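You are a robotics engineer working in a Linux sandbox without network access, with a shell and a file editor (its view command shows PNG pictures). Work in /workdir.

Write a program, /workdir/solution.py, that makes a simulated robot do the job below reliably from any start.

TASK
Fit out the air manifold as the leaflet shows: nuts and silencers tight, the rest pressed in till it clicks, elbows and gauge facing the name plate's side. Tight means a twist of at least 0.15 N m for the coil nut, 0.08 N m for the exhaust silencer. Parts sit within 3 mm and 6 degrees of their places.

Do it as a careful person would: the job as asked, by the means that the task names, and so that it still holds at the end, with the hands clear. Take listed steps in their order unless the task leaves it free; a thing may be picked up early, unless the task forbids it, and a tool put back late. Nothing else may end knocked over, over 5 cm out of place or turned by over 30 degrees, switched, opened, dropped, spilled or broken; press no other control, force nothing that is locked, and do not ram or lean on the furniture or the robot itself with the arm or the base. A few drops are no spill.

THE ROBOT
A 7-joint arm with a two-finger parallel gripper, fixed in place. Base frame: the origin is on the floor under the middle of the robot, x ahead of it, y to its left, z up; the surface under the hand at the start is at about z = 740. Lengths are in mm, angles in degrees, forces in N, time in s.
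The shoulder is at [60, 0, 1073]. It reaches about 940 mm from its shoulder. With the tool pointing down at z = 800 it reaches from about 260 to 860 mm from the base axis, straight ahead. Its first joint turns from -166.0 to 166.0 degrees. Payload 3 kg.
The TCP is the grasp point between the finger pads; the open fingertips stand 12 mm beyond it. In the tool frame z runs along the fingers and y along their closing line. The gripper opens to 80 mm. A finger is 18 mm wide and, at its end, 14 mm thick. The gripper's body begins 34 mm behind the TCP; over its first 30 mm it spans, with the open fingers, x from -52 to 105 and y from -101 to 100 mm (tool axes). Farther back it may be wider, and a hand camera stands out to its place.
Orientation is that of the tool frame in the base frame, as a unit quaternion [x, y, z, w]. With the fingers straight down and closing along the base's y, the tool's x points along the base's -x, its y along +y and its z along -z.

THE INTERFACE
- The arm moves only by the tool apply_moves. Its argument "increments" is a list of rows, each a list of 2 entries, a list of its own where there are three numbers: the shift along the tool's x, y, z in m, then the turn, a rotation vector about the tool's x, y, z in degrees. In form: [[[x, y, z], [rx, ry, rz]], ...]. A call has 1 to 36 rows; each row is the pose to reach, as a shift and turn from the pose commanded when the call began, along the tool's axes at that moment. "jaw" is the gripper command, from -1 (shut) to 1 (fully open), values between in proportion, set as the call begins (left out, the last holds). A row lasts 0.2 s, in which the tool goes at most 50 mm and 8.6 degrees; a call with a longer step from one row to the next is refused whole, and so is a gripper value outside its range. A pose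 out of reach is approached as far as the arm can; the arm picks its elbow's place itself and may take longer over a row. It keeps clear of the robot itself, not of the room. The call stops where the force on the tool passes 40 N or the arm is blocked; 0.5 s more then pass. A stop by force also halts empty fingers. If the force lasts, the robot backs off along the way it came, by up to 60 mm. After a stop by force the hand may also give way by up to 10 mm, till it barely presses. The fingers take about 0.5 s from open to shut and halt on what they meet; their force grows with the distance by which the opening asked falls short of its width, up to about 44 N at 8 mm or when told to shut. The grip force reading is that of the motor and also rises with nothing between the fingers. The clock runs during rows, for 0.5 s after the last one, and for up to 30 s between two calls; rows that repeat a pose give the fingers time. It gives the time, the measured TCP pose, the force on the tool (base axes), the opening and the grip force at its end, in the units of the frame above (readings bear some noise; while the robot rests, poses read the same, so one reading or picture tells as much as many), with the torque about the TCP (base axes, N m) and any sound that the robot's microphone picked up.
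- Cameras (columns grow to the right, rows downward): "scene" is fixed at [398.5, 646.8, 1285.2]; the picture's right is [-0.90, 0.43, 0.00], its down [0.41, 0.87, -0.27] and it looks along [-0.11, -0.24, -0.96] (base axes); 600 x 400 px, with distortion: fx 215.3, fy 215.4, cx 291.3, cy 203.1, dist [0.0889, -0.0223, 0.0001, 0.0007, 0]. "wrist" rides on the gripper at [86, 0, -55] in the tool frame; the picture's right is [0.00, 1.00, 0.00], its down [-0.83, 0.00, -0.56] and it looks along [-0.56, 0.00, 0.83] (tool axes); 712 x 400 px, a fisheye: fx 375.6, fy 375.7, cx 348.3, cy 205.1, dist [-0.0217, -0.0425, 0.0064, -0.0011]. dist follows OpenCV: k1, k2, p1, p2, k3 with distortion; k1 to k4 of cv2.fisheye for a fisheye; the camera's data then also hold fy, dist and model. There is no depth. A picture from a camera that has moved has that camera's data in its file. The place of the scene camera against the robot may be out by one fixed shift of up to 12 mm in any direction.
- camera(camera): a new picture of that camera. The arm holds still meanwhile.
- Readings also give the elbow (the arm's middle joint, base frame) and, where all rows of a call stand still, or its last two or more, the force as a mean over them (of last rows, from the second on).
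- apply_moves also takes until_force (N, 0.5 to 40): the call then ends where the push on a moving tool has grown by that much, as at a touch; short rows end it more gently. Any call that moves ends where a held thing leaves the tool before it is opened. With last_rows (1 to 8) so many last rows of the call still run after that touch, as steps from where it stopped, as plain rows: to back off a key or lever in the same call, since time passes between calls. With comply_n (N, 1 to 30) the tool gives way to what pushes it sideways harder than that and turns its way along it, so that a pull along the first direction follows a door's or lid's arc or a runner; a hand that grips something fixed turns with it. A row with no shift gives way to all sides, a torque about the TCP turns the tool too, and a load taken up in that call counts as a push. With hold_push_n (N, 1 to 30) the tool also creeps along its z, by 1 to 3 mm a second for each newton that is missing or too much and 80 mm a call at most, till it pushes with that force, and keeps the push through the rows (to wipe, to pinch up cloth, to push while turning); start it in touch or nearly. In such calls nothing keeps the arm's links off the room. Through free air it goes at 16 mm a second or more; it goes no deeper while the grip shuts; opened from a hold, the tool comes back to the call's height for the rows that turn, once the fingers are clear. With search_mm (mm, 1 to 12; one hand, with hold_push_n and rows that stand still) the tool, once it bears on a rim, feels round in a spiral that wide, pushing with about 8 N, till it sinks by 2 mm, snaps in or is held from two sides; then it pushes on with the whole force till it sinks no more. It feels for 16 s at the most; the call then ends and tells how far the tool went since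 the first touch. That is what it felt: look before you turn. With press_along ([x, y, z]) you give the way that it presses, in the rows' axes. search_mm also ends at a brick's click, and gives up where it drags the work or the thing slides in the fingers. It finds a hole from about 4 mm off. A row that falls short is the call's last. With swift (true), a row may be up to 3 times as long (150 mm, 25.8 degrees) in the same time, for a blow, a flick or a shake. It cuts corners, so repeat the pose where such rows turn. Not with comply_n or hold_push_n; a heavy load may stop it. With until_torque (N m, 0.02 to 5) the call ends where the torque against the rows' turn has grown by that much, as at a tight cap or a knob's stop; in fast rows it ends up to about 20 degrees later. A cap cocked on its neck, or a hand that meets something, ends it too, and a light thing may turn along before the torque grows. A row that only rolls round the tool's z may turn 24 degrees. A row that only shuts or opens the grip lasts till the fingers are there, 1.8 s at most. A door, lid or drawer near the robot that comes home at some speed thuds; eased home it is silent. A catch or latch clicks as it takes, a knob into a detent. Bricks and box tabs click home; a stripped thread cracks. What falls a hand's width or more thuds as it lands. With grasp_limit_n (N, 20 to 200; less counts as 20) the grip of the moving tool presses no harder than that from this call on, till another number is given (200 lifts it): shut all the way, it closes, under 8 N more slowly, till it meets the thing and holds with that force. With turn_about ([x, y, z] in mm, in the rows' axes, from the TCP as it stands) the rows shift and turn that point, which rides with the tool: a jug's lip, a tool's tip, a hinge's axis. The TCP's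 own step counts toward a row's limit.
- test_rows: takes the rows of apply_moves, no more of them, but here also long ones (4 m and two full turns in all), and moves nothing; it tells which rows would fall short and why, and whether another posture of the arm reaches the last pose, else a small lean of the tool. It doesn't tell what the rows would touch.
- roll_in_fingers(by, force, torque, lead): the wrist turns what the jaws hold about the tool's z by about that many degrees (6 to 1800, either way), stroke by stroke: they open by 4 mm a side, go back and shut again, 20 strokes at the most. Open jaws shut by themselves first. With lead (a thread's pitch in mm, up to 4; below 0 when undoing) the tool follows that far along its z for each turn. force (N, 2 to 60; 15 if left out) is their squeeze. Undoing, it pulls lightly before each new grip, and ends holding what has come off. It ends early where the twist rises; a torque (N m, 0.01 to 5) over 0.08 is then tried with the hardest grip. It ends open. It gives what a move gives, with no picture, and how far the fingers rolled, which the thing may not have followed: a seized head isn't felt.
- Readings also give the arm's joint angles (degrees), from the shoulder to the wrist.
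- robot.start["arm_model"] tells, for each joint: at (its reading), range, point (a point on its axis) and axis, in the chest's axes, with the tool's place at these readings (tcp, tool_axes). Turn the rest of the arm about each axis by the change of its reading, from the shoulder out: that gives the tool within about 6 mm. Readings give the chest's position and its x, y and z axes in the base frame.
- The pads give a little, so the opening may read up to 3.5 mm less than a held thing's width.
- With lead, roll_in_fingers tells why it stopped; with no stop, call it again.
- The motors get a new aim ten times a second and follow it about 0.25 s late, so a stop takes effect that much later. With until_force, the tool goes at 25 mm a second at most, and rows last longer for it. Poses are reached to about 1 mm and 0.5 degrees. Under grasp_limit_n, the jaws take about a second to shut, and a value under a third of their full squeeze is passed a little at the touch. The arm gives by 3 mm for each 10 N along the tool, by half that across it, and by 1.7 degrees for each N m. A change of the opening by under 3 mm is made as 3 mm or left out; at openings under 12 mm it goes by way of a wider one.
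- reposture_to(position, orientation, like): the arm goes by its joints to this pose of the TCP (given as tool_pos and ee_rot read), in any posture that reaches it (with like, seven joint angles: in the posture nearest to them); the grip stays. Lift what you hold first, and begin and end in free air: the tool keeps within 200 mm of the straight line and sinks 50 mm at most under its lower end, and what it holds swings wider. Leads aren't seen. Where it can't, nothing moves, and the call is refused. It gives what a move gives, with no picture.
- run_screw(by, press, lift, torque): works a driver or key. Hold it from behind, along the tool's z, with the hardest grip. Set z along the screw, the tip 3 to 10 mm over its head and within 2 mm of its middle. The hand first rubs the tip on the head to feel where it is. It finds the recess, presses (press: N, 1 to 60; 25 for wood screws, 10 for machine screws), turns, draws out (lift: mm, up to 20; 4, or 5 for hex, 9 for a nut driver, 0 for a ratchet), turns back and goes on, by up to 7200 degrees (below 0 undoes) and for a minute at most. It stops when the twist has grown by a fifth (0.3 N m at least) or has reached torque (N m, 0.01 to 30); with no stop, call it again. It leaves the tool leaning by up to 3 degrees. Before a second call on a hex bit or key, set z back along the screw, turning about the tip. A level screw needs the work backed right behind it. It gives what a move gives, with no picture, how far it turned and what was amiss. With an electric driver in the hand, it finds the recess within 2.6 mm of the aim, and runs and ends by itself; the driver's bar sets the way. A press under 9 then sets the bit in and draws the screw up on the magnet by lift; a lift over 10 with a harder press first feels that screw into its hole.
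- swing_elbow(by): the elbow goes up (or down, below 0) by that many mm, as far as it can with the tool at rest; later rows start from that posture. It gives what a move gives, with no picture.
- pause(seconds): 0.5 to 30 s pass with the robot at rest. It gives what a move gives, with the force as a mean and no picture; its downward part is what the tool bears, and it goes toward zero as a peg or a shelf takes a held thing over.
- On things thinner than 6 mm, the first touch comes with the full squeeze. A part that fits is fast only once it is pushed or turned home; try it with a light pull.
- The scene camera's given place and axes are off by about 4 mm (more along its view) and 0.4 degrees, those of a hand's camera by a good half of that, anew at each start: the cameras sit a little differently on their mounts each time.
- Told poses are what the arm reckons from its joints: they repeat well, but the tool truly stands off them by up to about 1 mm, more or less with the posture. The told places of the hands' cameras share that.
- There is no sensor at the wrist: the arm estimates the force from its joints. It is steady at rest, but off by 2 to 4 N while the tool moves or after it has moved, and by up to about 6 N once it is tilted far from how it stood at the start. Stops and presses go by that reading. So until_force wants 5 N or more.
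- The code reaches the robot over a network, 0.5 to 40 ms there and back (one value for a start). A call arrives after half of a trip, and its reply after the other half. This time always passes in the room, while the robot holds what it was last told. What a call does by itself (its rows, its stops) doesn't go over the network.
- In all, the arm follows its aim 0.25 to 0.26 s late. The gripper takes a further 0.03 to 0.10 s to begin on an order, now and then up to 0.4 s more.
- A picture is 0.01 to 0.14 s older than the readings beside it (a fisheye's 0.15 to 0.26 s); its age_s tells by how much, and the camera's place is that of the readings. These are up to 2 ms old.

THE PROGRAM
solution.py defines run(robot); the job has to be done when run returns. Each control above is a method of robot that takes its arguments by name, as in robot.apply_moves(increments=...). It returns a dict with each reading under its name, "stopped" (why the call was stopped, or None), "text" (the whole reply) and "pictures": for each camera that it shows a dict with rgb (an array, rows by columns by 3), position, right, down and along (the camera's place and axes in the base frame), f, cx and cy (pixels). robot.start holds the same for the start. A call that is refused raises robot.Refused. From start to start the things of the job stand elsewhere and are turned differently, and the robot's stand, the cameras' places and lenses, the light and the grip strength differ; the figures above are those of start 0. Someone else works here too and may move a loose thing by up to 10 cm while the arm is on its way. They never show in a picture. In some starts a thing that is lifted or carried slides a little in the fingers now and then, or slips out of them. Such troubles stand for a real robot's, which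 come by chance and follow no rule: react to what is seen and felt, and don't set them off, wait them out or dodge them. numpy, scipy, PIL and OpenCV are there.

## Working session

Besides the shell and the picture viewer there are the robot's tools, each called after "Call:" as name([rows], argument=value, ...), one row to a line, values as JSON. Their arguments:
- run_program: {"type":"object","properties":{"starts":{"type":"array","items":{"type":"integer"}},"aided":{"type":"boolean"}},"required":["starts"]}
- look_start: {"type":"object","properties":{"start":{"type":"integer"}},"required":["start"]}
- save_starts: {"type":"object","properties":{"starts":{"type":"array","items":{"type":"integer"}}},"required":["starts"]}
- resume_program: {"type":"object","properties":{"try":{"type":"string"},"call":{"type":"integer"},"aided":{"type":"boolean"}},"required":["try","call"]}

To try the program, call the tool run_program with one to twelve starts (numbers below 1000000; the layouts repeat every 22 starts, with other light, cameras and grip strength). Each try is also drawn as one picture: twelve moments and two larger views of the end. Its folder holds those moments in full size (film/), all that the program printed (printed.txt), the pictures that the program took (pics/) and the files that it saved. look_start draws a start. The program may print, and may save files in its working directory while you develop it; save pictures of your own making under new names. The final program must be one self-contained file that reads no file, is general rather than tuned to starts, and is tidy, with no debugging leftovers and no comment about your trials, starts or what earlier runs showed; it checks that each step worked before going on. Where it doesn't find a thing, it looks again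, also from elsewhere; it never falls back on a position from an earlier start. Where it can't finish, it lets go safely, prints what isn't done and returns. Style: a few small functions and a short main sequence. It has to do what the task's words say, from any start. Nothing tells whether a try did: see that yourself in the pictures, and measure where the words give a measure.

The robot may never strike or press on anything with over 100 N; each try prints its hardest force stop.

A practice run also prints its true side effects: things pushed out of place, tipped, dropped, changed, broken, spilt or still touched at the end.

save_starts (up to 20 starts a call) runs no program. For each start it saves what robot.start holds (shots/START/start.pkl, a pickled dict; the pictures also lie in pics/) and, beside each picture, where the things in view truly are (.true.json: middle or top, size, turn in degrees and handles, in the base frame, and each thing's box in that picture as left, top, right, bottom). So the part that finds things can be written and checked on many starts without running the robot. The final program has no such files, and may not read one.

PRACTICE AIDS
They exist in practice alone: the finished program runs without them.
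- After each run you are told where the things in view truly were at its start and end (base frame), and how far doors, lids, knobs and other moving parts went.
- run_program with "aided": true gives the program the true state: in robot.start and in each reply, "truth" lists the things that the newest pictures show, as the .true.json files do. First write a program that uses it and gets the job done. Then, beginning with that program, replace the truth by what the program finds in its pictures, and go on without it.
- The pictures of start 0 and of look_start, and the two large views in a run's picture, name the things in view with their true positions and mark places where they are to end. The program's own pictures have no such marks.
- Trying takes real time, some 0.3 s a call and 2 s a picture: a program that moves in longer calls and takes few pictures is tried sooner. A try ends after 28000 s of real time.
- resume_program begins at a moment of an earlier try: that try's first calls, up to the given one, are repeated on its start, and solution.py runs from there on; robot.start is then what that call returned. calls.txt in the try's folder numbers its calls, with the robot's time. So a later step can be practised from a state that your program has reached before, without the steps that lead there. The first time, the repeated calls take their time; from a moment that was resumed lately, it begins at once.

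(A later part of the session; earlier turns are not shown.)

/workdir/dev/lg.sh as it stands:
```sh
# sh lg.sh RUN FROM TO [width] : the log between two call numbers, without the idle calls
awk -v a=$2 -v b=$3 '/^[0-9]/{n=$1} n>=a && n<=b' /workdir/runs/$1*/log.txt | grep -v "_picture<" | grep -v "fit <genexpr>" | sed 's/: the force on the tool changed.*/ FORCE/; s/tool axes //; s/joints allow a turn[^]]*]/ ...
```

Call:
run_program(starts=[92,93,94,95,96,97])

```text
start 92: the program ran to its end; ended at 2570 s after 1071 calls; force stops 0; side effects: none; picture: runs/023_start92/film.png
truly, at the start (base frame, mm): manifold block middle [95.0, 606.0, 777.0], turned -37.0 degrees; solenoid coil middle [563.0, 197.0, 756.0], turned 135.0 degrees; solenoid coil middle [583.0, 340.0, 756.0], turned -43.0 degrees; solenoid coil middle [446.0, 199.0, 756.0], turned 84.0 degrees; coil nut middle [464.0, 472.0, 746.0], turned -177.0 degrees; coil plug middle [539.0, 108.0, 753.0], turned 143.0 degrees; elbow fitting middle [264.0, 611.0, 747.0], turned -8.0 degrees; blanking cap middle [-2.0, 783.0, 747.0], turned 153.0 degrees; coil nut middle [526.0, 241.0, 746.0], turned -48.0 degrees; coil plug middle [473.0, 319.0, 753.0], turned -160.0 degrees; elbow fitting middle [389.0, 722.0, 747.0], turned 158.0 degrees; blanking cap middle [287.0, 833.0, 747.0], turned -99.0 degrees; coil nut middle [497.0, 530.0, 746.0], turned -71.0 degrees; coil plug middle [516.0, 399.0, 753.0], turned -172.0 degrees; elbow fitting middle [344.0, 779.0, 747.0], turned 142.0 degrees; blanking cap middle [375.0, 589.0, 747.0], turned 96.0 degrees
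truly, at the end (base frame, mm): manifold block middle [95.0, 605.0, 777.0], turned -38.0 degrees; solenoid coil middle [62.0, 667.0, 790.0], turned -37.0 degrees; solenoid coil middle [112.0, 628.0, 790.0], turned -37.0 degrees; solenoid coil middle [163.0, 588.0, 790.0], turned -38.0 degrees; coil nut middle [154.0, 577.0, 812.0], turned -131.0 degrees; coil plug middle [175.0, 604.0, 798.0], turned -37.0 degrees; elbow fitting middle [112.0, 548.0, 779.0], turned -37.0 degrees; blanking cap middle [91.0, 574.0, 775.0], turned -17.0 degrees; coil nut middle [103.0, 616.0, 812.0], turned 9.0 degrees; coil plug middle [74.0, 682.0, 797.0], turned -38.0 degrees; elbow fitting middle [10.0, 627.0, 779.0], turned -38.0 degrees; blanking cap middle [142.0, 535.0, 775.0], turned -19.0 degrees; coil nut middle [52.0, 655.0, 812.0], turned 11.0 degrees; coil plug middle [124.0, 644.0, 798.0], turned -38.0 degrees; elbow fitting middle [61.0, 587.0, 779.0], turned -38.0 degrees; blanking cap middle [41.0, 613.0, 775.0], turned -20.0 degrees
survey 80.9 cpu 29 fix [ 0.8  0.7  4.1 -0.2 -0.  -0.2] parts 18 {}
Trying again: the silencer slipped out of the fingers.
Trying again: the elbow slipped out of the fingers.
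Trying again: the elbow does not lie as it did.
The manifold is fitted out.
end t 2569.5 cpu 240 calls 1069

start 93: the program ran to its end; ended at 2716 s after 1161 calls; force stops 0; side effects: none; picture: runs/023_start93/film.png
truly, at the start (base frame, mm): manifold block middle [412.0, 484.0, 777.0], turned -134.0 degrees; solenoid coil middle [410.0, 330.0, 756.0], turned -151.0 degrees; solenoid coil middle [427.0, 135.0, 756.0], turned 67.0 degrees; solenoid coil middle [487.0, 391.0, 756.0], turned -157.0 degrees; coil nut middle [336.0, 215.0, 746.0], turned 125.0 degrees; coil plug middle [583.0, 248.0, 753.0], turned -149.0 degrees; elbow fitting middle [377.0, 667.0, 747.0], turned 77.0 degrees; blanking cap middle [341.0, 780.0, 747.0], turned 139.0 degrees; coil nut middle [565.0, 457.0, 746.0], turned -27.0 degrees; coil plug middle [641.0, 412.0, 753.0], turned 83.0 degrees; elbow fitting middle [297.0, 718.0, 747.0], turned -131.0 degrees; blanking cap middle [196.0, 501.0, 747.0], turned -92.0 degrees; coil nut middle [479.0, 185.0, 746.0], turned 44.0 degrees; coil plug middle [534.0, 302.0, 753.0], turned -69.0 degrees; elbow fitting middle [292.0, 529.0, 747.0], turned 16.0 degrees; blanking cap middle [206.0, 331.0, 747.0], turned 77.0 degrees
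truly, at the end (base frame, mm): manifold block middle [411.0, 485.0, 777.0], turned -134.0 degrees; solenoid coil middle [432.0, 465.0, 790.0], turned -133.0 degrees; solenoid coil middle [388.0, 419.0, 790.0], turned -134.0 degrees; solenoid coil middle [476.0, 511.0, 790.0], turned -133.0 degrees; coil nut middle [377.0, 429.0, 812.0], turned 83.0 degrees; coil plug middle [402.0, 405.0, 798.0], turned -134.0 degrees; elbow fitting middle [397.0, 520.0, 779.0], turned -133.0 degrees; blanking cap middle [337.0, 445.0, 775.0], turned 80.0 degrees; coil nut middle [465.0, 521.0, 812.0], turned -119.0 degrees; coil plug middle [491.0, 498.0, 798.0], turned -134.0 degrees; elbow fitting middle [353.0, 474.0, 779.0], turned -134.0 degrees; blanking cap middle [425.0, 537.0, 775.0], turned -116.0 degrees; coil nut middle [421.0, 475.0, 812.0], turned 68.0 degrees; coil plug middle [446.0, 451.0, 798.0], turned -134.0 degrees; elbow fitting middle [441.0, 566.0, 779.0], turned -133.0 degrees; blanking cap middle [381.0, 491.0, 775.0], turned -101.0 degrees
survey 79.1 cpu 33 fix [-0.5  2.3  1.2 -0.3  0.3 -0.3] parts 18 {}
Trying again: the silencer does not lie as it did.
Trying again: the silencer was not gripped as meant.
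Trying again: the silencer was not gripped as meant.
Trying again: the silencer was not gripped as meant.
Trying again: the silencer was not gripped as meant.
Trying again: the arm was stopped on its way.
Trying again: the elbow did not go into its hole.
The manifold is fitted out.
end t 2716.1 cpu 283 calls 1156

start 94: the program ran to its end; ended at 2610 s after 1085 calls; force stops 0; side effects: none; picture: runs/023_start94/film.png
truly, at the start (base frame, mm): manifold block middle [473.0, 433.0, 777.0], turned -38.0 degrees; solenoid coil middle [385.0, 127.0, 756.0], turned 6.0 degrees; solenoid coil middle [689.0, 309.0, 756.0], turned -112.0 degrees; solenoid coil middle [665.0, 18.0, 756.0], turned 79.0 degrees; coil nut middle [529.0, 90.0, 746.0], turned 177.0 degrees; coil plug middle [494.0, -2.0, 753.0], turned -58.0 degrees; elbow fitting middle [207.0, 470.0, 747.0], turned -99.0 degrees; blanking cap middle [69.0, 504.0, 747.0], turned -22.0 degrees; coil nut middle [822.0, 317.0, 746.0], turned 67.0 degrees; coil plug middle [386.0, 301.0, 753.0], turned 13.0 degrees; elbow fitting middle [220.0, 806.0, 747.0], turned 97.0 degrees; blanking cap middle [283.0, 440.0, 747.0], turned -143.0 degrees; coil nut middle [463.0, 291.0, 746.0], turned -102.0 degrees; coil plug middle [675.0, 103.0, 753.0], turned -49.0 degrees; elbow fitting middle [403.0, 350.0, 747.0], turned -132.0 degrees; blanking cap middle [229.0, 251.0, 747.0], turned 21.0 degrees
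truly, at the end (base frame, mm): manifold block middle [473.0, 431.0, 777.0], turned -38.0 degrees; solenoid coil middle [441.0, 494.0, 790.0], turned -38.0 degrees; solenoid coil middle [491.0, 454.0, 790.0], turned -39.0 degrees; solenoid coil middle [541.0, 414.0, 790.0], turned -38.0 degrees; coil nut middle [482.0, 442.0, 812.0], turned -55.0 degrees; coil plug middle [453.0, 509.0, 798.0], turned -38.0 degrees; elbow fitting middle [439.0, 415.0, 779.0], turned -39.0 degrees; blanking cap middle [469.0, 401.0, 775.0], turned 153.0 degrees; coil nut middle [532.0, 402.0, 812.0], turned -82.0 degrees; coil plug middle [503.0, 469.0, 798.0], turned -39.0 degrees; elbow fitting middle [489.0, 375.0, 779.0], turned -39.0 degrees; blanking cap middle [519.0, 361.0, 775.0], turned 160.0 degrees; coil nut middle [431.0, 482.0, 812.0], turned 34.0 degrees; coil plug middle [553.0, 429.0, 798.0], turned -38.0 degrees; elbow fitting middle [389.0, 454.0, 779.0], turned -39.0 degrees; blanking cap middle [419.0, 441.0, 775.0], turned 145.0 degrees
survey 82.8 cpu 29 fix [ 0.3 -1.9  3.5  0.   0.2  0.1] parts 18 {}
The manifold is fitted out.
end t 2610.4 cpu 260 calls 1084

start 95: the program ran to its end; ended at 3021 s after 1263 calls; force stops 1, the hardest at 40 N; side effects: none; picture: runs/023_start95/film.png
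truly, at the start (base frame, mm): manifold block middle [675.0, -14.0, 777.0], turned 84.0 degrees; solenoid coil middle [440.0, 18.0, 756.0], turned 82.0 degrees; solenoid coil middle [758.0, -219.0, 756.0], turned -4.0 degrees; solenoid coil middle [505.0, -81.0, 756.0], turned 50.0 degrees; coil nut middle [422.0, -230.0, 746.0], turned 136.0 degrees; coil plug middle [499.0, -229.0, 753.0], turned -35.0 degrees; elbow fitting middle [795.0, 280.0, 747.0], turned 106.0 degrees; blanking cap middle [505.0, 184.0, 747.0], turned -147.0 degrees; coil nut middle [811.0, -260.0, 746.0], turned 111.0 degrees; coil plug middle [583.0, -446.0, 753.0], turned 75.0 degrees; elbow fitting middle [700.0, 347.0, 747.0], turned -94.0 degrees; blanking cap middle [406.0, 233.0, 747.0], turned -2.0 degrees; coil nut middle [779.0, -66.0, 746.0], turned -16.0 degrees; coil plug middle [572.0, -327.0, 753.0], turned -18.0 degrees; elbow fitting middle [536.0, 108.0, 747.0], turned 12.0 degrees; blanking cap middle [399.0, 65.0, 747.0], turned -151.0 degrees
truly, at the end (base frame, mm): manifold block middle [674.0, -14.0, 777.0], turned 84.0 degrees; solenoid coil middle [652.0, 52.0, 790.0], turned 84.0 degrees; solenoid coil middle [639.0, -75.0, 790.0], turned 84.0 degrees; solenoid coil middle [646.0, -11.0, 790.0], turned 84.0 degrees; coil nut middle [660.0, -13.0, 812.0], turned -151.0 degrees; coil plug middle [626.0, -9.0, 798.0], turned 84.0 degrees; elbow fitting middle [700.0, -98.0, 779.0], turned 84.0 degrees; blanking cap middle [695.0, -65.0, 775.0], turned 104.0 degrees; coil nut middle [667.0, 51.0, 812.0], turned -55.0 degrees; coil plug middle [633.0, 54.0, 798.0], turned 84.0 degrees; elbow fitting middle [706.0, -34.0, 779.0], turned 84.0 degrees; blanking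 cap middle [702.0, -1.0, 775.0], turned 97.0 degrees; coil nut middle [653.0, -77.0, 812.0], turned -95.0 degrees; coil plug middle [619.0, -73.0, 798.0], turned 84.0 degrees; elbow fitting middle [713.0, 30.0, 779.0], turned 84.0 degrees; blanking cap middle [708.0, 62.0, 775.0], turned 85.0 degrees
survey 88.2 cpu 33 fix [ 3.1  1.6 -4.4  0.   0.2 -0. ] parts 18 {}
Trying again: the silencer does not lie as it did.
Trying again: the coil slipped out of the fingers.
Trying again: the nut slipped out of the fingers.
Trying again: the nut slipped out of the fingers.
Trying again: the nut slipped out of the fingers.
Trying again: the elbow slipped out of the fingers.
Trying again: there is no room to grip the elbow.
Trying again: the cap slipped out of the fingers.
Trying again: there is no room to grip the gauge.
The manifold is fitted out.
end t 3021.2 cpu 392 calls 1261

start 96: the program ran to its end; ended at 2396 s after 964 calls; force stops 1, the hardest at 40 N; side effects: none; picture: runs/023_start96/film.png
truly, at the start (base frame, mm): manifold block middle [330.0, 383.0, 777.0], turned 136.0 degrees; solenoid coil middle [798.0, 162.0, 756.0], turned -154.0 degrees; solenoid coil middle [755.0, 402.0, 756.0], turned 36.0 degrees; solenoid coil middle [483.0, 431.0, 756.0], turned 153.0 degrees; coil nut middle [609.0, 427.0, 746.0], turned -19.0 degrees; coil plug middle [612.0, 330.0, 753.0], turned -41.0 degrees; elbow fitting middle [213.0, 750.0, 747.0], turned 84.0 degrees; blanking cap middle [362.0, 624.0, 747.0], turned -28.0 degrees; coil nut middle [544.0, 291.0, 746.0], turned -72.0 degrees; coil plug middle [622.0, 522.0, 753.0], turned 29.0 degrees; elbow fitting middle [47.0, 650.0, 747.0], turned -111.0 degrees; blanking cap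 middle [394.0, 741.0, 747.0], turned -72.0 degrees; coil nut middle [458.0, 159.0, 746.0], turned -18.0 degrees; coil plug middle [471.0, 512.0, 753.0], turned -27.0 degrees; elbow fitting middle [22.0, 591.0, 747.0], turned -129.0 degrees; blanking cap middle [171.0, 789.0, 747.0], turned -146.0 degrees
truly, at the end (base frame, mm): manifold block middle [329.0, 382.0, 777.0], turned 136.0 degrees; solenoid coil middle [355.0, 317.0, 790.0], turned 136.0 degrees; solenoid coil middle [263.0, 407.0, 790.0], turned 136.0 degrees; solenoid coil middle [309.0, 362.0, 790.0], turned 136.0 degrees; coil nut middle [319.0, 372.0, 812.0], turned 37.0 degrees; coil plug middle [249.0, 393.0, 798.0], turned 136.0 degrees; elbow fitting middle [410.0, 351.0, 779.0], turned 136.0 degrees; blanking cap middle [382.0, 368.0, 775.0], turned 154.0 degrees; coil nut middle [365.0, 328.0, 812.0], turned 58.0 degrees; coil plug middle [341.0, 303.0, 798.0], turned 136.0 degrees; elbow fitting middle [364.0, 396.0, 779.0], turned 136.0 degrees; blanking cap middle [290.0, 457.0, 775.0], turned 154.0 degrees; coil nut middle [273.0, 417.0, 812.0], turned 61.0 degrees; coil plug middle [295.0, 348.0, 798.0], turned 136.0 degrees; elbow fitting middle [318.0, 440.0, 779.0], turned 136.0 degrees; blanking cap middle [336.0, 412.0, 775.0], turned 57.0 degrees
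survey 80.8 cpu 34 fix [-1.8  2.3 -1.6 -0.  -0.1 -0. ] parts 18 {}
The manifold is fitted out.
end t 2395.6 cpu 231 calls 964

start 97: the program ran to its end; ended at 2486 s after 1053 calls; force stops 2, the hardest at 52 N; side effects: none; picture: runs/023_start97/film.png
truly, at the start (base frame, mm): manifold block middle [453.0, 541.0, 777.0], turned -57.0 degrees; solenoid coil middle [493.0, 329.0, 756.0], turned 20.0 degrees; solenoid coil middle [727.0, 349.0, 756.0], turned -89.0 degrees; solenoid coil middle [512.0, 117.0, 756.0], turned -19.0 degrees; coil nut middle [516.0, 258.0, 746.0], turned -54.0 degrees; coil plug middle [413.0, 276.0, 753.0], turned 43.0 degrees; elbow fitting middle [346.0, 461.0, 747.0], turned 81.0 degrees; blanking cap middle [85.0, 488.0, 747.0], turned -101.0 degrees; coil nut middle [419.0, 399.0, 746.0], turned -96.0 degrees; coil plug middle [619.0, 225.0, 753.0], turned 124.0 degrees; blanking cap middle [259.0, 543.0, 747.0], turned 109.0 degrees; coil nut middle [622.0, 429.0, 746.0], turned -117.0 degrees; coil plug middle [633.0, 142.0, 753.0], turned 143.0 degrees; elbow fitting middle [29.0, 545.0, 747.0], turned -93.0 degrees; blanking cap middle [338.0, 820.0, 747.0], turned -130.0 degrees; pressure gauge middle [305.0, 375.0, 750.0], turned -92.0 degrees
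truly, at the end (base frame, mm): manifold block middle [452.0, 540.0, 777.0], turned -58.0 degrees; solenoid coil middle [443.0, 610.0, 790.0], turned -58.0 degrees; solenoid coil middle [477.0, 556.0, 790.0], turned -58.0 degrees; solenoid coil middle [511.0, 502.0, 790.0], turned -58.0 degrees; coil nut middle [464.0, 548.0, 812.0], turned 78.0 degrees; coil plug middle [527.0, 512.0, 797.0], turned -58.0 degrees; elbow fitting middle [449.0, 481.0, 779.0], turned -57.0 degrees; blanking cap middle [405.0, 567.0, 775.0], turned -36.0 degrees; coil nut middle [430.0, 602.0, 812.0], turned 3.0 degrees; coil plug middle [459.0, 620.0, 798.0], turned -58.0 degrees; elbow fitting middle [415.0, 535.0, 779.0], turned -57.0 degrees; blanking cap middle [439.0, 513.0, 775.0], turned 143.0 degrees; coil nut middle [498.0, 493.0, 812.0], turned 18.0 degrees; coil plug middle [493.0, 566.0, 798.0], turned -57.0 degrees; elbow fitting middle [381.0, 589.0, 779.0], turned -58.0 degrees; blanking cap middle [473.0, 459.0, 775.0], turned 143.0 degrees
survey 79.0 cpu 29 fix [2.6 1.6 1.5 0.1 0.2 0.2] parts 18 {}
Trying again: the arm was stopped on its way.
Trying again: the hand met something.
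Trying again: the hand met something.
Trying again: the plug rack is not where it was.
The manifold is fitted out.
end t 2486.1 cpu 220 calls 1049
```

```bash
cd /workdir
for s in 92 93 94 95 96 97; do echo "== $s"; grep -n "stopped" runs/023_start$s/log.txt | grep -v "move<insert<\|push<insert\|left the tool\|screw_tight<" | cut -c1-330; done
```

```text
== 92
827:675 t1856.4 move<lay_down<fit_part [427.5, 415.7, 756.5] F[-0.1, -0.6, 0.1] gap 29.0 q7 -147 joints allow a turn about the tool's z of: [290.0, -110.0] | stopped in row 6: the force on the tool changed by as much as was asked; the commanded pose now lies on the row's line, as far along as the tool got
1022:825 t2125.8 move<lay_down<fit_part [334.2, 393.8, 757.4] F[0.0, 1.6, 2.5] gap 29.0 q7 -1 joints allow a turn about the tool's z of: [160.0, -240.0] | stopped in row 6: the force on the tool changed by as much as was asked; the commanded pose now lies on the row's line, as far along as the tool got
== 93
1093:882 t2231.2 move<<genexpr><swing [-74.6, 643.4, 801.8] F[2.3, -1.0, -1.0] gap 69.8 q7 100 joints allow a turn about the tool's z of: [0.0, -330.0] | stops so far: 1 | stopped in row 3: the arm was blocked (arm near the robot's body); the commanded pose is now the measured one
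1094:## Trying again: the arm was stopped on its way.
1143:918 t2297.4 move<lay_down<free_the_hand [499.0, 247.8, 779.5] F[2.0, -2.3, -0.5] gap 13.0 q7 -32 joints allow a turn about the tool's z of: [190.0, -220.0] | stops so far: 1 | stopped in row 6: the force on the tool changed by as much as was asked; the commanded pose now lies on the row's line, as far along as the tool got
== 94
951:773 t2026.7 move<lay_down<fit_part [518.9, 181.6, 755.7] F[0.8, 1.4, 1.7] gap 28.9 q7 14 joints allow a turn about the tool's z of: [140.0, -270.0] | stopped in row 6: the force on the tool changed by as much as was asked; the commanded pose now lies on the row's line, as far along as the tool got
1032:837 t2145.6 move<lay_down<fit_part [347.1, 341.1, 765.1] F[0.5, -0.3, 0.9] gap 11.8 q7 4 joints allow a turn about the tool's z of: [150.0, -250.0] | stopped in row 6: the force on the tool changed by as much as was asked; the commanded pose now lies on the row's line, as far along as the tool got
== 95
933:756 t2056.5 push<press_home<seat_part [622.8, -74.0, 809.0] F[-2.2, 0.7, 1.6] gap 25.5 q7 -1 joints allow a turn about the tool's z of: [160.0, -250.0] | heard: snap | stops so far: 1, the hardest at 40 N | stopped in row 3: the force on the tool passed its limit at 40 N (the readings are from after the stop); the commanded 
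== 96
== 97
698:576 t1673.9 push<press_home<seat_part [490.0, 564.2, 809.7] F[-1.1, -2.8, 2.7] gap 25.2 q7 21 joints allow a turn about the tool's z of: [120.0, -250.0] | heard: snap | stops so far: 1, the hardest at 42 N | stopped in row 3: the force on the tool passed its limit at 42 N (the readings are from after the stop); the commanded
777:637 t1778.3 move<<genexpr><swing [681.3, 365.7, 787.2] F[-4.5, -2.0, 6.0] gap 30.5 q7 -71 joints allow a turn about the tool's z of: [230.0, -360.0] | stops so far: 2, the hardest at 52 N | stopped in row 4: the force on the tool passed its limit at 52 N (the readings are from after the stop); the commanded pose is now the m
778:## Trying again: the arm was stopped on its way.
789:648 t1801.6 move<go_straight<travel [556.2, 223.2, 786.4] F[-1.7, -1.2, 2.6] gap 30.5 q7 -29 joints allow a turn about the tool's z of: [160.0, -220.0] | stops so far: 2, the hardest at 52 N | stopped in row 11: the force on the tool changed by as much as was asked; the commanded pose now lies on the row's line, as far along
793:651 t1807.3 move<go_straight<travel [555.1, 223.3, 786.0] F[-1.3, -2.2, 3.4] gap 30.5 q7 -33 joints allow a turn about the tool's z of: [160.0, -220.0] | stops so far: 2, the hardest at 52 N | stopped in row 6: the force on the tool changed by as much as was asked; the commanded pose now lies on the row's line, as far along 
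```

```bash
cd /workdir/dev && sh lg.sh 023_start97 622 668 240; echo; sh lg.sh 023_start93 872 925 220; echo; sh lg.sh 023_start95 750 760 330;  sh lg.sh 023_start97 571 578 330; grep -n "stops so far" ../runs/023_start96/log.txt | head -2 | cut -c1-400
```

```text
622 t1752.9 move<go_straight<travel [455.8, 617.6, 888.7] F[-0.5, 0.0, 2.0] gap 31.4 q7 26  | stops so far: 1, the hardest at 42 N
623 t1754.0 move<grip<travel [456.0, 617.8, 889.0] F[-0.1, 0.3, 2.5] gap 71.4 q7 26  | stops so far: 1, the hardest at 42 N
624 t1756.1 swing<travel<take [469.0, 583.8, 931.7] F[-0.8, -0.6, 0.3] gap 71.4 q7 -23 stops so far: 1, the hardest at 42 N
625 t1758.3 swing<travel<take [405.7, 274.8, 889.7] F[0.9, 0.8, 0.7] gap 71.4 q7 -73 stops so far: 1, the hardest at 42 N
626 t1762.3 move<go_straight<travel [405.7, 275.1, 801.1] F[-1.5, 1.8, 0.4] gap 71.4 q7 -14  | stops so far: 1, the hardest at 42 N
## picture 628 take
##   make_out plug [412.2 276.6 740. ] -> ('same', ([-0.1, -0. ,  0. ,  0. , -0. ,  0.9]))
629 t1765.2 move<take<take [405.5, 275.1, 801.3] F[-1.8, 0.1, -0.9] gap 41.2 q7 -13  | stops so far: 1, the hardest at 42 N
630 t1767.5 move<take<take [405.7, 275.2, 756.5] F[-0.5, 0.7, 1.0] gap 41.2 q7 -2  | stops so far: 1, the hardest at 42 N
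631 t1768.5 move<grip<take [406.0, 275.4, 757.1] F[-1.4, 0.3, -0.6] gap 30.5 q7 -2  | stops so far: 1, the hardest at 42 N
632 t1770.1 move<go_straight<travel [405.4, 276.0, 850.0] F[-3.0, -2.0, 1.0] gap 30.5 q7 -57  | stops so far: 1, the hardest at 42 N
633 t1772.3 move<<genexpr><swing [466.4, 329.3, 827.3] F[-2.6, -1.6, 1.0] gap 30.5 q7 -59  | stops so far: 1, the hardest at 42 N
634 t1774.0 move<<genexpr><swing [526.1, 365.4, 815.7] F[-3.1, -2.7, 0.1] gap 30.5 q7 -64  | stops so far: 1, the hardest at 42 N
635 t1775.3 move<<genexpr><swing [581.4, 381.0, 814.7] F[-3.1, -0.7, 1.1] gap 30.5 q7 -86  | stops so far: 1, the hardest at 42 N
636 t1776.8 move<<genexpr><swing [640.0, 374.6, 786.6] F[-3.9, 1.9, 5.7] gap 30.5 q7 -73  | stops so far: 1, the hardest at 42 N
637 t1778.3 move<<genexpr><swing [681.3, 365.7, 787.2] F[-4.5, -2.0, 6.0] gap 30.5 q7 -71  | stops so far: 2, the hardest at 52 N | stopped in row 4: the force on the tool passed its limit at 52 N (the readings are from after the stop)
## Trying again: the arm was stopped on its way.
638 t1780.4 move<go_straight<travel [681.4, 366.5, 889.3] F[-3.4, 1.5, -2.1] gap 30.5 q7 -68  | stops so far: 2, the hardest at 52 N
639 t1782.4 move<<genexpr><swing [722.6, 375.8, 875.7] F[-4.8, 0.7, 0.5] gap 30.5 q7 -77  | stops so far: 2, the hardest at 52 N
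640 t1783.5 move<<genexpr><swing [734.3, 390.0, 879.3] F[-2.7, 0.8, 2.2] gap 30.5 q7 -131  | stops so far: 2, the hardest at 52 N
641 t1785.3 move<<genexpr><swing [725.4, 391.2, 879.9] F[-3.2, 0.1, 2.3] gap 30.5 q7 -144 out of reach, approached as far as the arm can: row 2 (row 2: joint 2, 6 at its end (1 is at the shoulder); short by 7.0 mm and 8.0 degrees) |  | stop
642 t1786.6 move<<genexpr><swing [751.0, 438.2, 871.4] F[-3.8, 0.1, 2.4] gap 30.5 q7 -144  | stops so far: 2, the hardest at 52 N
643 t1789.0 move<<genexpr><swing [750.7, 476.4, 884.8] F[-3.9, -1.0, 2.6] gap 30.5 q7 -102  | stops so far: 2, the hardest at 52 N
644 t1790.1 move<<genexpr><swing [716.3, 494.9, 890.7] F[-2.3, -1.7, 3.3] gap 30.5 q7 -87  | stops so far: 2, the hardest at 52 N
645 t1791.7 move<<genexpr><swing [662.5, 463.1, 875.7] F[-2.2, -1.0, 2.1] gap 30.5 q7 -67  | stops so far: 2, the hardest at 52 N
646 t1793.8 move<<genexpr><swing [609.9, 366.6, 865.0] F[-1.3, -1.3, 0.8] gap 30.5 q7 -46  | stops so far: 2, the hardest at 52 N
647 t1796.5 move<<genexpr><swing [555.9, 223.3, 889.5] F[-0.2, -1.3, 0.9] gap 30.5 q7 -25  | stops so far: 2, the hardest at 52 N
648 t1801.6 move<go_straight<travel [556.2, 223.2, 786.4] F[-1.7, -1.2, 2.6] gap 30.5 q7 -29  | stops so far: 2, the hardest at 52 N | stopped in row 11 FORCE
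## Trying again: the hand met something.
649 t1803.0 move<go_straight<travel [555.7, 223.4, 845.5] F[-1.3, -1.8, -1.0] gap 30.5 q7 -27  | stops so far: 2, the hardest at 52 N
650 t1804.1 swing<travel<lay_down [554.8, 224.4, 840.9] F[-0.9, -2.1, 0.0] gap 30.5 q7 -31 stops so far: 2, the hardest at 52 N
651 t1807.3 move<go_straight<travel [555.1, 223.3, 786.0] F[-1.3, -2.2, 3.4] gap 30.5 q7 -33  | stops so far: 2, the hardest at 52 N | stopped in row 6 FORCE
## Trying again: the hand met something.
652 t1809.0 move<go_straight<travel [554.5, 222.8, 845.2] F[-1.6, -2.3, -1.3] gap 30.5 q7 -31  | stops so far: 2, the hardest at 52 N
653 t1810.2 swing<travel<lay_down [570.7, 154.6, 839.6] F[-0.1, -1.8, 2.1] gap 30.5 q7 -48 stops so far: 2, the hardest at 52 N
654 t1812.0 move<go_straight<travel [570.5, 154.2, 809.9] F[-0.7, -2.4, 3.6] gap 30.5 q7 -48  | stops so far: 2, the hardest at 52 N
655 t1813.7 move<lay_down<free_the_hand [570.1, 154.4, 794.7] F[-0.3, -0.7, 2.4] gap 30.5 q7 -48  | stops so far: 2, the hardest at 52 N
656 t1814.6 move<grip<let_go [570.1, 154.4, 794.7] F[-0.2, -0.7, 2.6] gap 35.6 q7 -48  | stops so far: 2, the hardest at 52 N
657 t1816.1 move<let_go<lay_down [570.1, 153.9, 840.4] F[-1.5, 0.1, 0.5] gap 35.6 q7 -48  | stops so far: 2, the hardest at 52 N
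658 t1817.7 move<go_straight<travel [570.7, 154.0, 870.3] F[-0.8, -2.9, 1.4] gap 35.6 q7 -47  | stops so far: 2, the hardest at 52 N
659 t1818.7 move<grip<travel [570.8, 154.0, 870.5] F[-0.7, -2.9, 1.5] gap 80.1 q7 -47  | stops so far: 2, the hardest at 52 N
660 t1820.5 swing<travel<look_down_at [604.2, 172.5, 895.0] F[-0.6, -2.0, -0.2] gap 80.1 q7 -2 stops so far: 2, the hardest at 52 N
## picture 662 look_down_at
##   make_out plug [566.5 158.3 740. ] -> None
##   found plug [533.8 170.8 753. ] [ 1. -0. -0.]
## MOVE plug [533.8 170.8 753. ] -> plug rack [690.9 278.3 756.3] w 31 lean 30 -60 cost 12.7 cpu 112
663 t1825.7 move<go_straight<travel [603.5, 172.4, 940.0] F[-1.3, -0.8, -0.5] gap 80.1 q7 -2  | stops so far: 2, the hardest at 52 N
664 t1826.5 move<grip<travel [603.6, 172.4, 940.3] F[-1.1, -0.6, -0.1] gap 71.1 q7 -2  | stops so far: 2, the hardest at 52 N
665 t1828.4 swing<travel<take [544.6, 213.5, 818.0] F[-0.5, -0.5, 0.8] gap 71.1 q7 24 stops so far: 2, the hardest at 52 N
666 t1830.4 swing<travel<take [526.9, 174.0, 890.0] F[1.1, 0.9, 1.4] gap 71.1 q7 48 stops so far: 2, the hardest at 52 N
667 t1834.4 move<go_straight<travel [527.3, 174.0, 801.8] F[-1.2, -0.6, 1.6] gap 71.1 q7 49  | stops so far: 2, the hardest at 52 N
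## picture 669 take
##   make_out plug [533.8 170.8 740. ] -> ('same', ([-0.8,  0.1, -0. , -0. , -0. , -0.9]))

872 t2207.0 move<grip<let_go [-72.3, 645.0, 756.5] F[2.2, -2.2, 0.3] gap 33.8 q7 -130 
873 t2208.6 move<let_go<lay_down [-72.2, 644.8, 801.2] F[0.9, -2.4, -3.6] gap 33.8 q7 -129 
874 t2214.0 move<grip<travel [-72.2, 645.0, 801.2] F[0.8, -2.3, -3.3] gap 79.6 q7 -129 
875 t2216.9 swing<travel<look_down_at [-48.7, 655.3, 825.8] F[-0.1, -3.0, -1.0] gap 79.6 q7 -38 
876 t2219.7 swing<travel<look_down_at [-26.2, 663.6, 853.1] F[0.8, -1.1, -2.0] gap 79.6 q7 51 
## picture 878 look_down_at
##   make_out elbow [-64.  649.9 740.1] -> ('elbow', ([-65. , 648.8, 747.1]), ([1., 0., 0.]))
## MOVE elbow [-65.  648.8 747.1] -> rack [155.5 665.1 759.5] w 30 lean 25 -65 cost 11.6 cpu 205
879 t2227.0 move<grip<travel [-26.3, 663.9, 853.4] F[1.4, -2.4, -2.3] gap 69.8 q7 52 
880 t2228.3 move<<genexpr><swing [-23.3, 646.6, 809.6] F[0.7, -1.4, -2.2] gap 69.8 q7 67 
881 t2229.4 move<<genexpr><swing [-35.3, 645.9, 798.2] F[2.7, -1.6, -0.8] gap 69.8 q7 80 
882 t2231.2 move<<genexpr><swing [-74.6, 643.4, 801.8] F[2.3, -1.0, -1.0] gap 69.8 q7 100  | stops so far: 1 | stopped in row 3: the arm was blocked (arm near the robot's body)
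## Trying again: the arm was stopped on its way.
## MOVE elbow [-65.  648.8 747.1] -> rack [190.8 629.8 759.6] w 30 lean 30 -60 cost 11.9 cpu 210
883 t2237.0 move<<genexpr><swing [-75.0, 642.5, 802.0] F[3.4, -1.4, -1.3] gap 69.8 q7 112  | stops so far: 1
## picture 885 take
##   make_out elbow [-65.  648.8 740.1] -> ('same', ([-1.1, -0.3, -0. ,  0. , -0. , -0.1]))
886 t2240.1 move<take<take [-76.9, 642.5, 802.0] F[1.8, -1.6, -3.5] gap 39.6 q7 112  | stops so far: 1
887 t2242.6 move<take<take [-76.6, 642.1, 757.1] F[1.4, -2.3, 1.0] gap 39.6 q7 114  | stops so far: 1
888 t2243.5 move<grip<take [-76.6, 642.1, 757.1] F[1.4, -2.4, 0.9] gap 28.8 q7 114  | stops so far: 1
889 t2245.2 move<go_straight<travel [-76.5, 642.0, 849.7] F[1.9, -0.7, -0.4] gap 28.8 q7 109  | stops so far: 1
890 t2250.2 swing<travel<insert [180.6, 638.4, 850.5] F[2.5, 0.2, -0.6] gap 28.8 q7 -44 stops so far: 1
891 t2252.7 move<go_straight<travel [180.5, 638.1, 801.0] F[2.4, -2.2, 1.3] gap 28.8 q7 -41  | stops so far: 1
## picture 893 sight
##   fit sight elbow [-1.3  0.4  2.2] [0.2 0.  0.5] agree 0.44
##   fit sight rack [ 0.5 -0.2  0.8] [-0.3 -0.   0.2] agree 0.75
894 t2254.7 move<insert<stand_in_rack [180.5, 639.5, 798.1] F[2.6, 0.9, 0.7] gap 28.8 q7 -41  | stops so far: 1
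895 t2256.6 move<insert<stand_in_rack [180.3, 639.2, 779.4] F[1.9, -1.1, 0.7] gap 28.8 q7 -40  | stops so far: 1
896 t2257.5 move<grip<let_go [180.3, 639.2, 779.4] F[1.9, -0.6, -0.1] gap 34.9 q7 -41  | stops so far: 1
897 t2259.0 move<let_go<stand_in_rack [180.7, 638.8, 824.5] F[2.2, 0.4, 0.4] gap 34.9 q7 -43  | stops so far: 1
## MOVE elbow [191.6 638.1 764.7] -> block [358.8 467.5 773.7] w 14 lean 0 0 cost 1.4 cpu 211
898 t2260.2 move<go_straight<travel [180.5, 639.0, 849.9] F[1.9, 0.4, -1.6] gap 34.9 q7 -45  | stops so far: 1
899 t2261.3 move<grip<travel [180.6, 639.1, 850.2] F[2.8, -0.7, -0.1] gap 54.0 q7 -44  | stops so far: 1
900 t2263.5 swing<travel<take [191.6, 633.1, 824.5] F[1.7, -1.9, -0.9] gap 54.0 q7 -10 stops so far: 1
## picture 902 take
##   make_out elbow [191.6 638.1 759.7] -> ('same', ([-0.3, -0.3,  0.4, -0. , -0.2,  0. ]))
903 t2266.8 move<take<take [191.7, 632.9, 824.5] F[1.6, -3.0, -1.4] gap 23.8 q7 -10  | stops so far: 1
904 t2269.1 move<take<take [191.7, 632.6, 780.3] F[2.5, -1.5, 2.1] gap 23.8 q7 -10  | stops so far: 1
905 t2270.0 move<grip<take [191.7, 632.6, 780.4] F[2.6, -1.5, 2.2] gap 13.0 q7 -10  | stops so far: 1
906 t2271.2 move<go_straight<travel [191.1, 632.5, 819.5] F[0.5, -2.1, -2.1] gap 13.0 q7 -10  | stops so far: 1
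907 t2273.7 swing<travel<insert [357.6, 470.1, 837.9] F[1.2, -1.1, -1.8] gap 13.0 q7 -77 stops so far: 1
908 t2275.2 move<go_straight<travel [357.4, 470.2, 818.3] F[2.1, -1.9, 0.7] gap 13.0 q7 -77  | stops so far: 1
## picture 910 sight
##   fit sight elbow [-0.2 -0.4 -0. ] [ 0.2 -0.1 -0.1] agree 0.51
##   fit sight elbow [-0.5 -0.3  0.3] [ 0.2 -1.  -0.1] agree 0.53
##   fit sight elbow [-1.2 -0.3 -0.6] [-0.  -8.8 -0. ] agree 0.34
##   fit sight elbow [ 0.6 -0.4  1.2] [ 0.2  8.8 -0.2] agree 0.45
##   fit sight elbow [ 1.2 -0.2 -0.2] [-0.   0.5 -0. ] agree 0.18
##   fit sight block [ 0.3  0.  -0.1] [-0.  0.  0.] agree 0.42
911 t2277.6 move<insert<seat_part [356.9, 469.5, 813.2] F[2.0, -1.0, 0.0] gap 13.0 q7 -77  | stops so far: 1
912 t2279.0 move<insert<seat_part [358.1, 469.3, 806.7] F[1.2, -3.4, 0.6] gap 13.0 q7 -77  | stops so far: 1 | stopped in row 5 FORCE
913 t2281.6 push<insert<seat_part [357.3, 468.8, 800.9] F[1.6, -2.9, -0.5] gap 13.0 q7 -77  | went: [-0.6, -0.6, -5.9] | stops so far: 1 | stopped in row 8: it sank and bears again, or is held from two sides
914 t2288.1 push<insert<seat_part [357.7, 469.8, 800.5] F[0.9, -8.0, 9.7] gap 13.0 q7 -76  | stops so far: 1
## Trying again: the elbow did not go into its hole.
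915 t2290.7 move<go_straight<travel [357.4, 468.9, 883.8] F[3.0, -1.8, -0.8] gap 13.0 q7 -77  | stops so far: 1
916 t2292.7 swing<travel<lay_down [499.0, 247.5, 850.0] F[0.7, -1.6, -1.4] gap 13.0 q7 -32 stops so far: 1
917 t2295.6 move<go_straight<travel [499.3, 247.9, 790.5] F[0.5, -1.0, 1.4] gap 13.0 q7 -32  | stops so far: 1
918 t2297.4 move<lay_down<free_the_hand [499.0, 247.8, 779.5] F[2.0, -2.3, -0.5] gap 13.0 q7 -32  | stops so far: 1 | stopped in row 6 FORCE
919 t2298.4 move<grip<let_go [499.0, 247.7, 779.4] F[2.0, -2.3, -0.9] gap 18.0 q7 -32  | stops so far: 1
920 t2299.9 move<let_go<lay_down [498.5, 247.4, 824.5] F[1.1, -2.9, -2.9] gap 18.0 q7 -32  | stops so far: 1
921 t2301.3 move<grip<travel [498.7, 247.5, 824.5] F[1.2, -2.9, -2.8] gap 79.9 q7 -32  | stops so far: 1
922 t2303.4 swing<travel<look_down_at [532.3, 278.6, 870.4] F[0.5, -2.1, -3.4] gap 79.9 q7 -6 stops so far: 1
## picture 924 look_down_at
##   make_out elbow [501.4 252.7 740. ] -> ('elbow', ([523.6, 249. , 747. ]), ([1., 0., 0.]))
## MOVE elbow [523.6 249.  747. ] -> rack [221.4 659.6 759.6] w 30 lean -50 40 cost 12.0 cpu 220
925 t2309.7 move<grip<travel [532.1, 278.7, 870.3] F[1.2, -1.4, -3.3] gap 69.8 q7 -6  | stops so far: 1

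751 t2038.8 move<insert<seat_part [623.1, -74.3, 820.4] F[0.1, -0.1, -0.1] gap 25.2 q7 -2 
752 t2040.3 move<insert<seat_part [623.4, -74.2, 816.1] F[-2.0, 1.7, 3.6] gap 25.2 q7 -2  | stopped in row 5 FORCE
753 t2046.9 push<press_home<seat_part [623.0, -73.9, 814.7] F[-5.9, 1.9, 13.1] gap 25.2 q7 -1 
754 t2049.0 push<press_home<seat_part [623.0, -73.9, 814.6] F[-7.6, 2.0, 17.4] gap 25.2 q7 -1 
755 t2055.5 push<press_home<seat_part [622.8, -74.0, 812.9] F[-5.1, -2.0, 12.6] gap 25.2 q7 -1 
756 t2056.5 push<press_home<seat_part [622.8, -74.0, 809.0] F[-2.2, 0.7, 1.6] gap 25.5 q7 -1  | heard: snap | stops so far: 1, the hardest at 40 N | stopped in row 3: the force on the tool passed its limit at 40 N (the readings are from after the stop)
757 t2057.4 move<grip<let_go [622.7, -74.0, 809.0] F[-1.7, 0.4, 0.2] gap 31.3 q7 -1  | stops so far: 1, the hardest at 40 N
758 t2058.9 move<let_go<seat_part [622.8, -74.0, 853.5] F[-0.2, 0.0, -0.8] gap 31.3 q7 -2  | stops so far: 1, the hardest at 40 N
## picture 760 seat_part
##   fit seat_part plug [ 0.6 -0.1 -1.7] [ 0.1 -0.2 -0.2] agree 0.64
##   presence seat_part plug [0.49, 0.98]
## MOVE plug [ 584.7 -446.2  753.1] -> plug rack [ 684.7 -343.   754.9] w 31 lean 30 -60 cost 11.5 cpu 176
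571 t1656.1 move<insert<seat_part [490.1, 564.1, 822.4] F[-2.1, -2.2, 0.2] gap 25.2 q7 20 
572 t1657.7 move<insert<seat_part [490.8, 564.4, 817.1] F[-2.6, -1.9, 2.2] gap 25.2 q7 20  | stopped in row 5 FORCE
573 t1664.2 push<press_home<seat_part [490.1, 564.6, 815.8] F[-2.7, -5.0, 12.4] gap 25.2 q7 21 
574 t1666.3 push<press_home<seat_part [490.0, 564.7, 815.8] F[-4.5, -6.9, 17.8] gap 25.2 q7 21 
575 t1672.9 push<press_home<seat_part [490.0, 564.1, 813.5] F[-3.1, -7.3, 13.6] gap 25.2 q7 21 
576 t1673.9 push<press_home<seat_part [490.0, 564.2, 809.7] F[-1.1, -2.8, 2.7] gap 25.2 q7 21  | heard: snap | stops so far: 1, the hardest at 42 N | stopped in row 3: the force on the tool passed its limit at 42 N (the readings are from after the stop)
577 t1674.8 move<grip<let_go [490.0, 564.2, 809.6] F[-0.5, -2.4, 1.4] gap 31.4 q7 21  | stops so far: 1, the hardest at 42 N
578 t1676.3 move<let_go<seat_part [490.1, 563.8, 854.2] F[0.7, -1.9, 0.1] gap 31.4 q7 21  | stops so far: 1, the hardest at 42 N
565:459 t1312.5 move<insert<seat_part [273.4, 417.9, 828.2] F[-0.8, -0.5, -4.2] gap 21.8 q7 -111 joints allow a turn about the tool's z of: [270.0, -140.0] | stops so far: 1, the hardest at 40 N | stopped in row 4: the force on the tool passed its limit at 40 N (the readings are from after the stop); the commanded pose is now the measured one
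566:460 t1319.1 screw_tight<seat_part<fit_part [273.2, 419.0, 828.1] F[-1.1, -1.6, -1.2] gap 34.5 q7 -31 stops so far: 1, the hardest at 40 N | fingers rolled: 80.0 | strokes: 2
```

```bash
cd /workdir/runs && ls 023_start97 | grep -v "^v" ; head -5 023_start97/calls.txt | cut -c1-300; grep -i -c "refus" 02[23]*/calls.txt; grep -i -B1 -A1 "refus" 023_start97/calls.txt | cut -c1-400 | head -30; grep -c "<genexpr><swing" 02[23]*/log.txt
```

```text
calls.txt
film
film.png
final.pkl
log.txt
pics
printed.txt
solution.py
survey.pkl
1 0.7 s apply_moves
2 3.2 s reposture_to
3 4.2 s pause
4 4.2 s camera
5 6.6 s reposture_to
022_start88/calls.txt:0
022_start89/calls.txt:0
022_start90/calls.txt:0
022_start91/calls.txt:0
023_start92/calls.txt:0
023_start93/calls.txt:0
023_start94/calls.txt:0
023_start95/calls.txt:0
023_start96/calls.txt:0
023_start97/calls.txt:0
022_start88/log.txt:25
022_start89/log.txt:0
022_start90/log.txt:2
022_start91/log.txt:0
023_start92/log.txt:19
023_start93/log.txt:16
023_start94/log.txt:12
023_start95/log.txt:21
023_start96/log.txt:3
023_start97/log.txt:17
```

```bash
cd /workdir/runs && awk '$2>1755 && $2<1780' 023_start97/calls.txt; for r in 022_start88 023_start92 023_start93 023_start94 023_start95 023_start96 023_start97; do echo == $r; awk '/^[0-9]/{ if ($3 ~ /<genexpr><swing/) { if (!f) print "from", prev; f=1; last=$0 } else { if (f) print "  to", last; f=0 }; prev=$0 }' $r/log.txt | cut -c1-110; done
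```

```text
624 1756.1 s reposture_to
625 1758.3 s reposture_to
626 1762.3 s apply_moves
627 1763.3 s pause
628 1763.4 s camera
629 1765.2 s apply_moves
630 1767.5 s apply_moves
631 1768.5 s apply_moves
632 1770.1 s apply_moves
633 1772.3 s apply_moves
634 1774.0 s apply_moves
635 1775.3 s apply_moves
636 1776.8 s apply_moves
637 1778.3 s apply_moves
== 022_start88
from 647 t1816.8 move<go_straight<travel [715.7, 254.7, 850.0] F[-2.9, -1.9, -0.9] gap 30.8 q7 -114 joints all
  to 656 t1827.2 move<<genexpr><swing [794.1, 168.2, 850.5] F[-4.2, -1.6, 1.4] gap 30.6 q7 54 joints allow a t
from 677 t1858.2 move<go_straight<travel [792.8, 162.5, 849.6] F[-3.0, -1.4, -2.0] gap 30.8 q7 -102 joints all
  to 685 t1868.6 move<<genexpr><swing [796.2, 161.0, 850.7] F[-2.8, -2.7, 1.5] gap 30.6 q7 53 joints allow a t
from 1114 t2650.0 move<go_straight<travel [121.5, 460.0, 850.2] F[-1.4, -1.9, -0.3] gap 12.6 q7 -188 joints al
  to 1122 t2659.5 move<<genexpr><swing [210.4, 591.8, 850.4] F[-3.7, -0.5, -1.5] gap 12.6 q7 -39 joints allow 
== 023_start92
from 76 t121.5 move<go_straight<travel [236.4, 388.2, 849.9] F[-0.7, -1.4, -0.7] gap 13.6 q7 -110 joints allow
  to 80 t128.0 move<<genexpr><swing [206.5, 657.3, 845.1] F[-0.1, -1.3, -1.1] gap 13.6 q7 -31 joints allow a t
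from 772 t2033.7 move<go_straight<travel [239.7, 754.4, 850.2] F[0.2, -0.1, 0.9] gap 29.0 q7 -112 joints allow
  to 780 t2044.6 move<<genexpr><swing [244.2, 726.4, 841.4] F[0.8, -0.4, 1.5] gap 29.0 q7 46 joints allow a tu
from 927 t2310.1 move<go_straight<travel [11.2, 775.3, 889.2] F[-0.5, 0.8, 0.8] gap 12.5 q7 -76 joints allow a
  to 934 t2319.9 move<<genexpr><swing [251.7, 733.5, 850.0] F[0.5, 0.3, 1.9] gap 12.5 q7 52 joints allow a tur
== 023_start93
from 184 t454.6 move<grip<travel [3.1, 664.0, 854.9] F[0.4, -1.2, -3.8] gap 55.1 q7 50 joints allow a turn abo
  to 187 t459.1 move<<genexpr><swing [-44.9, 648.3, 846.0] F[0.7, 0.0, -1.4] gap 55.1 q7 119 out of reach, app
from 200 t474.5 move<grip<travel [1.8, 663.5, 889.9] F[0.8, -1.7, -4.6] gap 54.7 q7 51 joints allow a turn abo
  to 203 t479.1 move<<genexpr><swing [-46.2, 648.6, 846.7] F[1.4, -1.2, -0.2] gap 54.7 q7 119 out of reach, ap
from 216 t494.7 move<grip<travel [2.1, 663.8, 889.9] F[0.6, -2.4, -2.8] gap 54.7 q7 52 joints allow a turn abo
  to 219 t499.1 move<<genexpr><swing [-45.9, 648.3, 847.4] F[2.8, -1.6, -2.9] gap 54.7 q7 119 out of reach, ap
from 232 t514.7 move<grip<travel [1.5, 663.6, 890.0] F[1.0, -2.3, -3.5] gap 55.1 q7 52 joints allow a turn abo
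  to 235 t518.9 move<<genexpr><swing [-46.6, 649.0, 847.4] F[2.0, -1.0, -1.5] gap 55.1 q7 119 out of reach, ap
from 879 t2227.0 move<grip<travel [-26.3, 663.9, 853.4] F[1.4, -2.4, -2.3] gap 69.8 q7 52 joints allow a turn 
  to 883 t2237.0 move<<genexpr><swing [-75.0, 642.5, 802.0] F[3.4, -1.4, -1.3] gap 69.8 q7 112 joints allow a 
== 023_start94
from 902 t2290.4 move<go_straight<travel [213.1, 244.3, 850.7] F[-0.3, -1.8, -1.5] gap 12.5 q7 -173 joints all
  to 906 t2298.3 move<<genexpr><swing [245.2, 605.8, 932.9] F[-0.9, -2.8, -3.0] gap 12.5 q7 -107 joints allow 
from 1005 t2488.2 move<go_straight<travel [84.0, 481.1, 849.4] F[0.3, -1.2, -1.3] gap 12.5 q7 -180 joints allo
  to 1013 t2497.1 move<<genexpr><swing [110.8, 628.5, 850.7] F[-0.8, -3.7, -5.0] gap 12.5 q7 -43 joints allow 
== 023_start95
from 1108 t2758.9 move<go_straight<travel [391.1, 232.5, 889.6] F[-1.3, 1.0, -0.3] gap 12.6 q7 -49 joints allo
  to 1129 t2788.5 move<<genexpr><swing [572.1, 417.1, 889.4] F[-4.6, 1.0, -5.5] gap 12.6 q7 -66 joints allow a
== 023_start96
from 684 t1870.7 swing<travel<take [289.4, 522.1, 841.1] F[-1.8, -2.3, -4.3] gap 70.2 q7 54 stops so far: 1, t
  to 687 t1876.6 move<<genexpr><swing [36.4, 655.7, 850.6] F[-1.8, -1.3, -5.5] gap 70.2 q7 116 joints allow a 
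== 023_start97
from 83 t151.7 move<grip<travel [-28.1, 672.3, 854.4] F[1.1, -0.2, 0.2] gap 54.9 q7 52 joints allow a turn abo
  to 86 t155.6 move<<genexpr><swing [-73.2, 654.8, 850.0] F[-0.5, 0.3, -0.7] gap 54.9 q7 104 joints allow a tu
from 632 t1770.1 move<go_straight<travel [405.4, 276.0, 850.0] F[-3.0, -2.0, 1.0] gap 30.5 q7 -57 joints allow
  to 637 t1778.3 move<<genexpr><swing [681.3, 365.7, 787.2] F[-4.5, -2.0, 6.0] gap 30.5 q7 -71 joints allow a 
from 638 t1780.4 move<go_straight<travel [681.4, 366.5, 889.3] F[-3.4, 1.5, -2.1] gap 30.5 q7 -68 joints allow
  to 647 t1796.5 move<<genexpr><swing [555.9, 223.3, 889.5] F[-0.2, -1.3, 0.9] gap 30.5 q7 -25 joints allow a 
```

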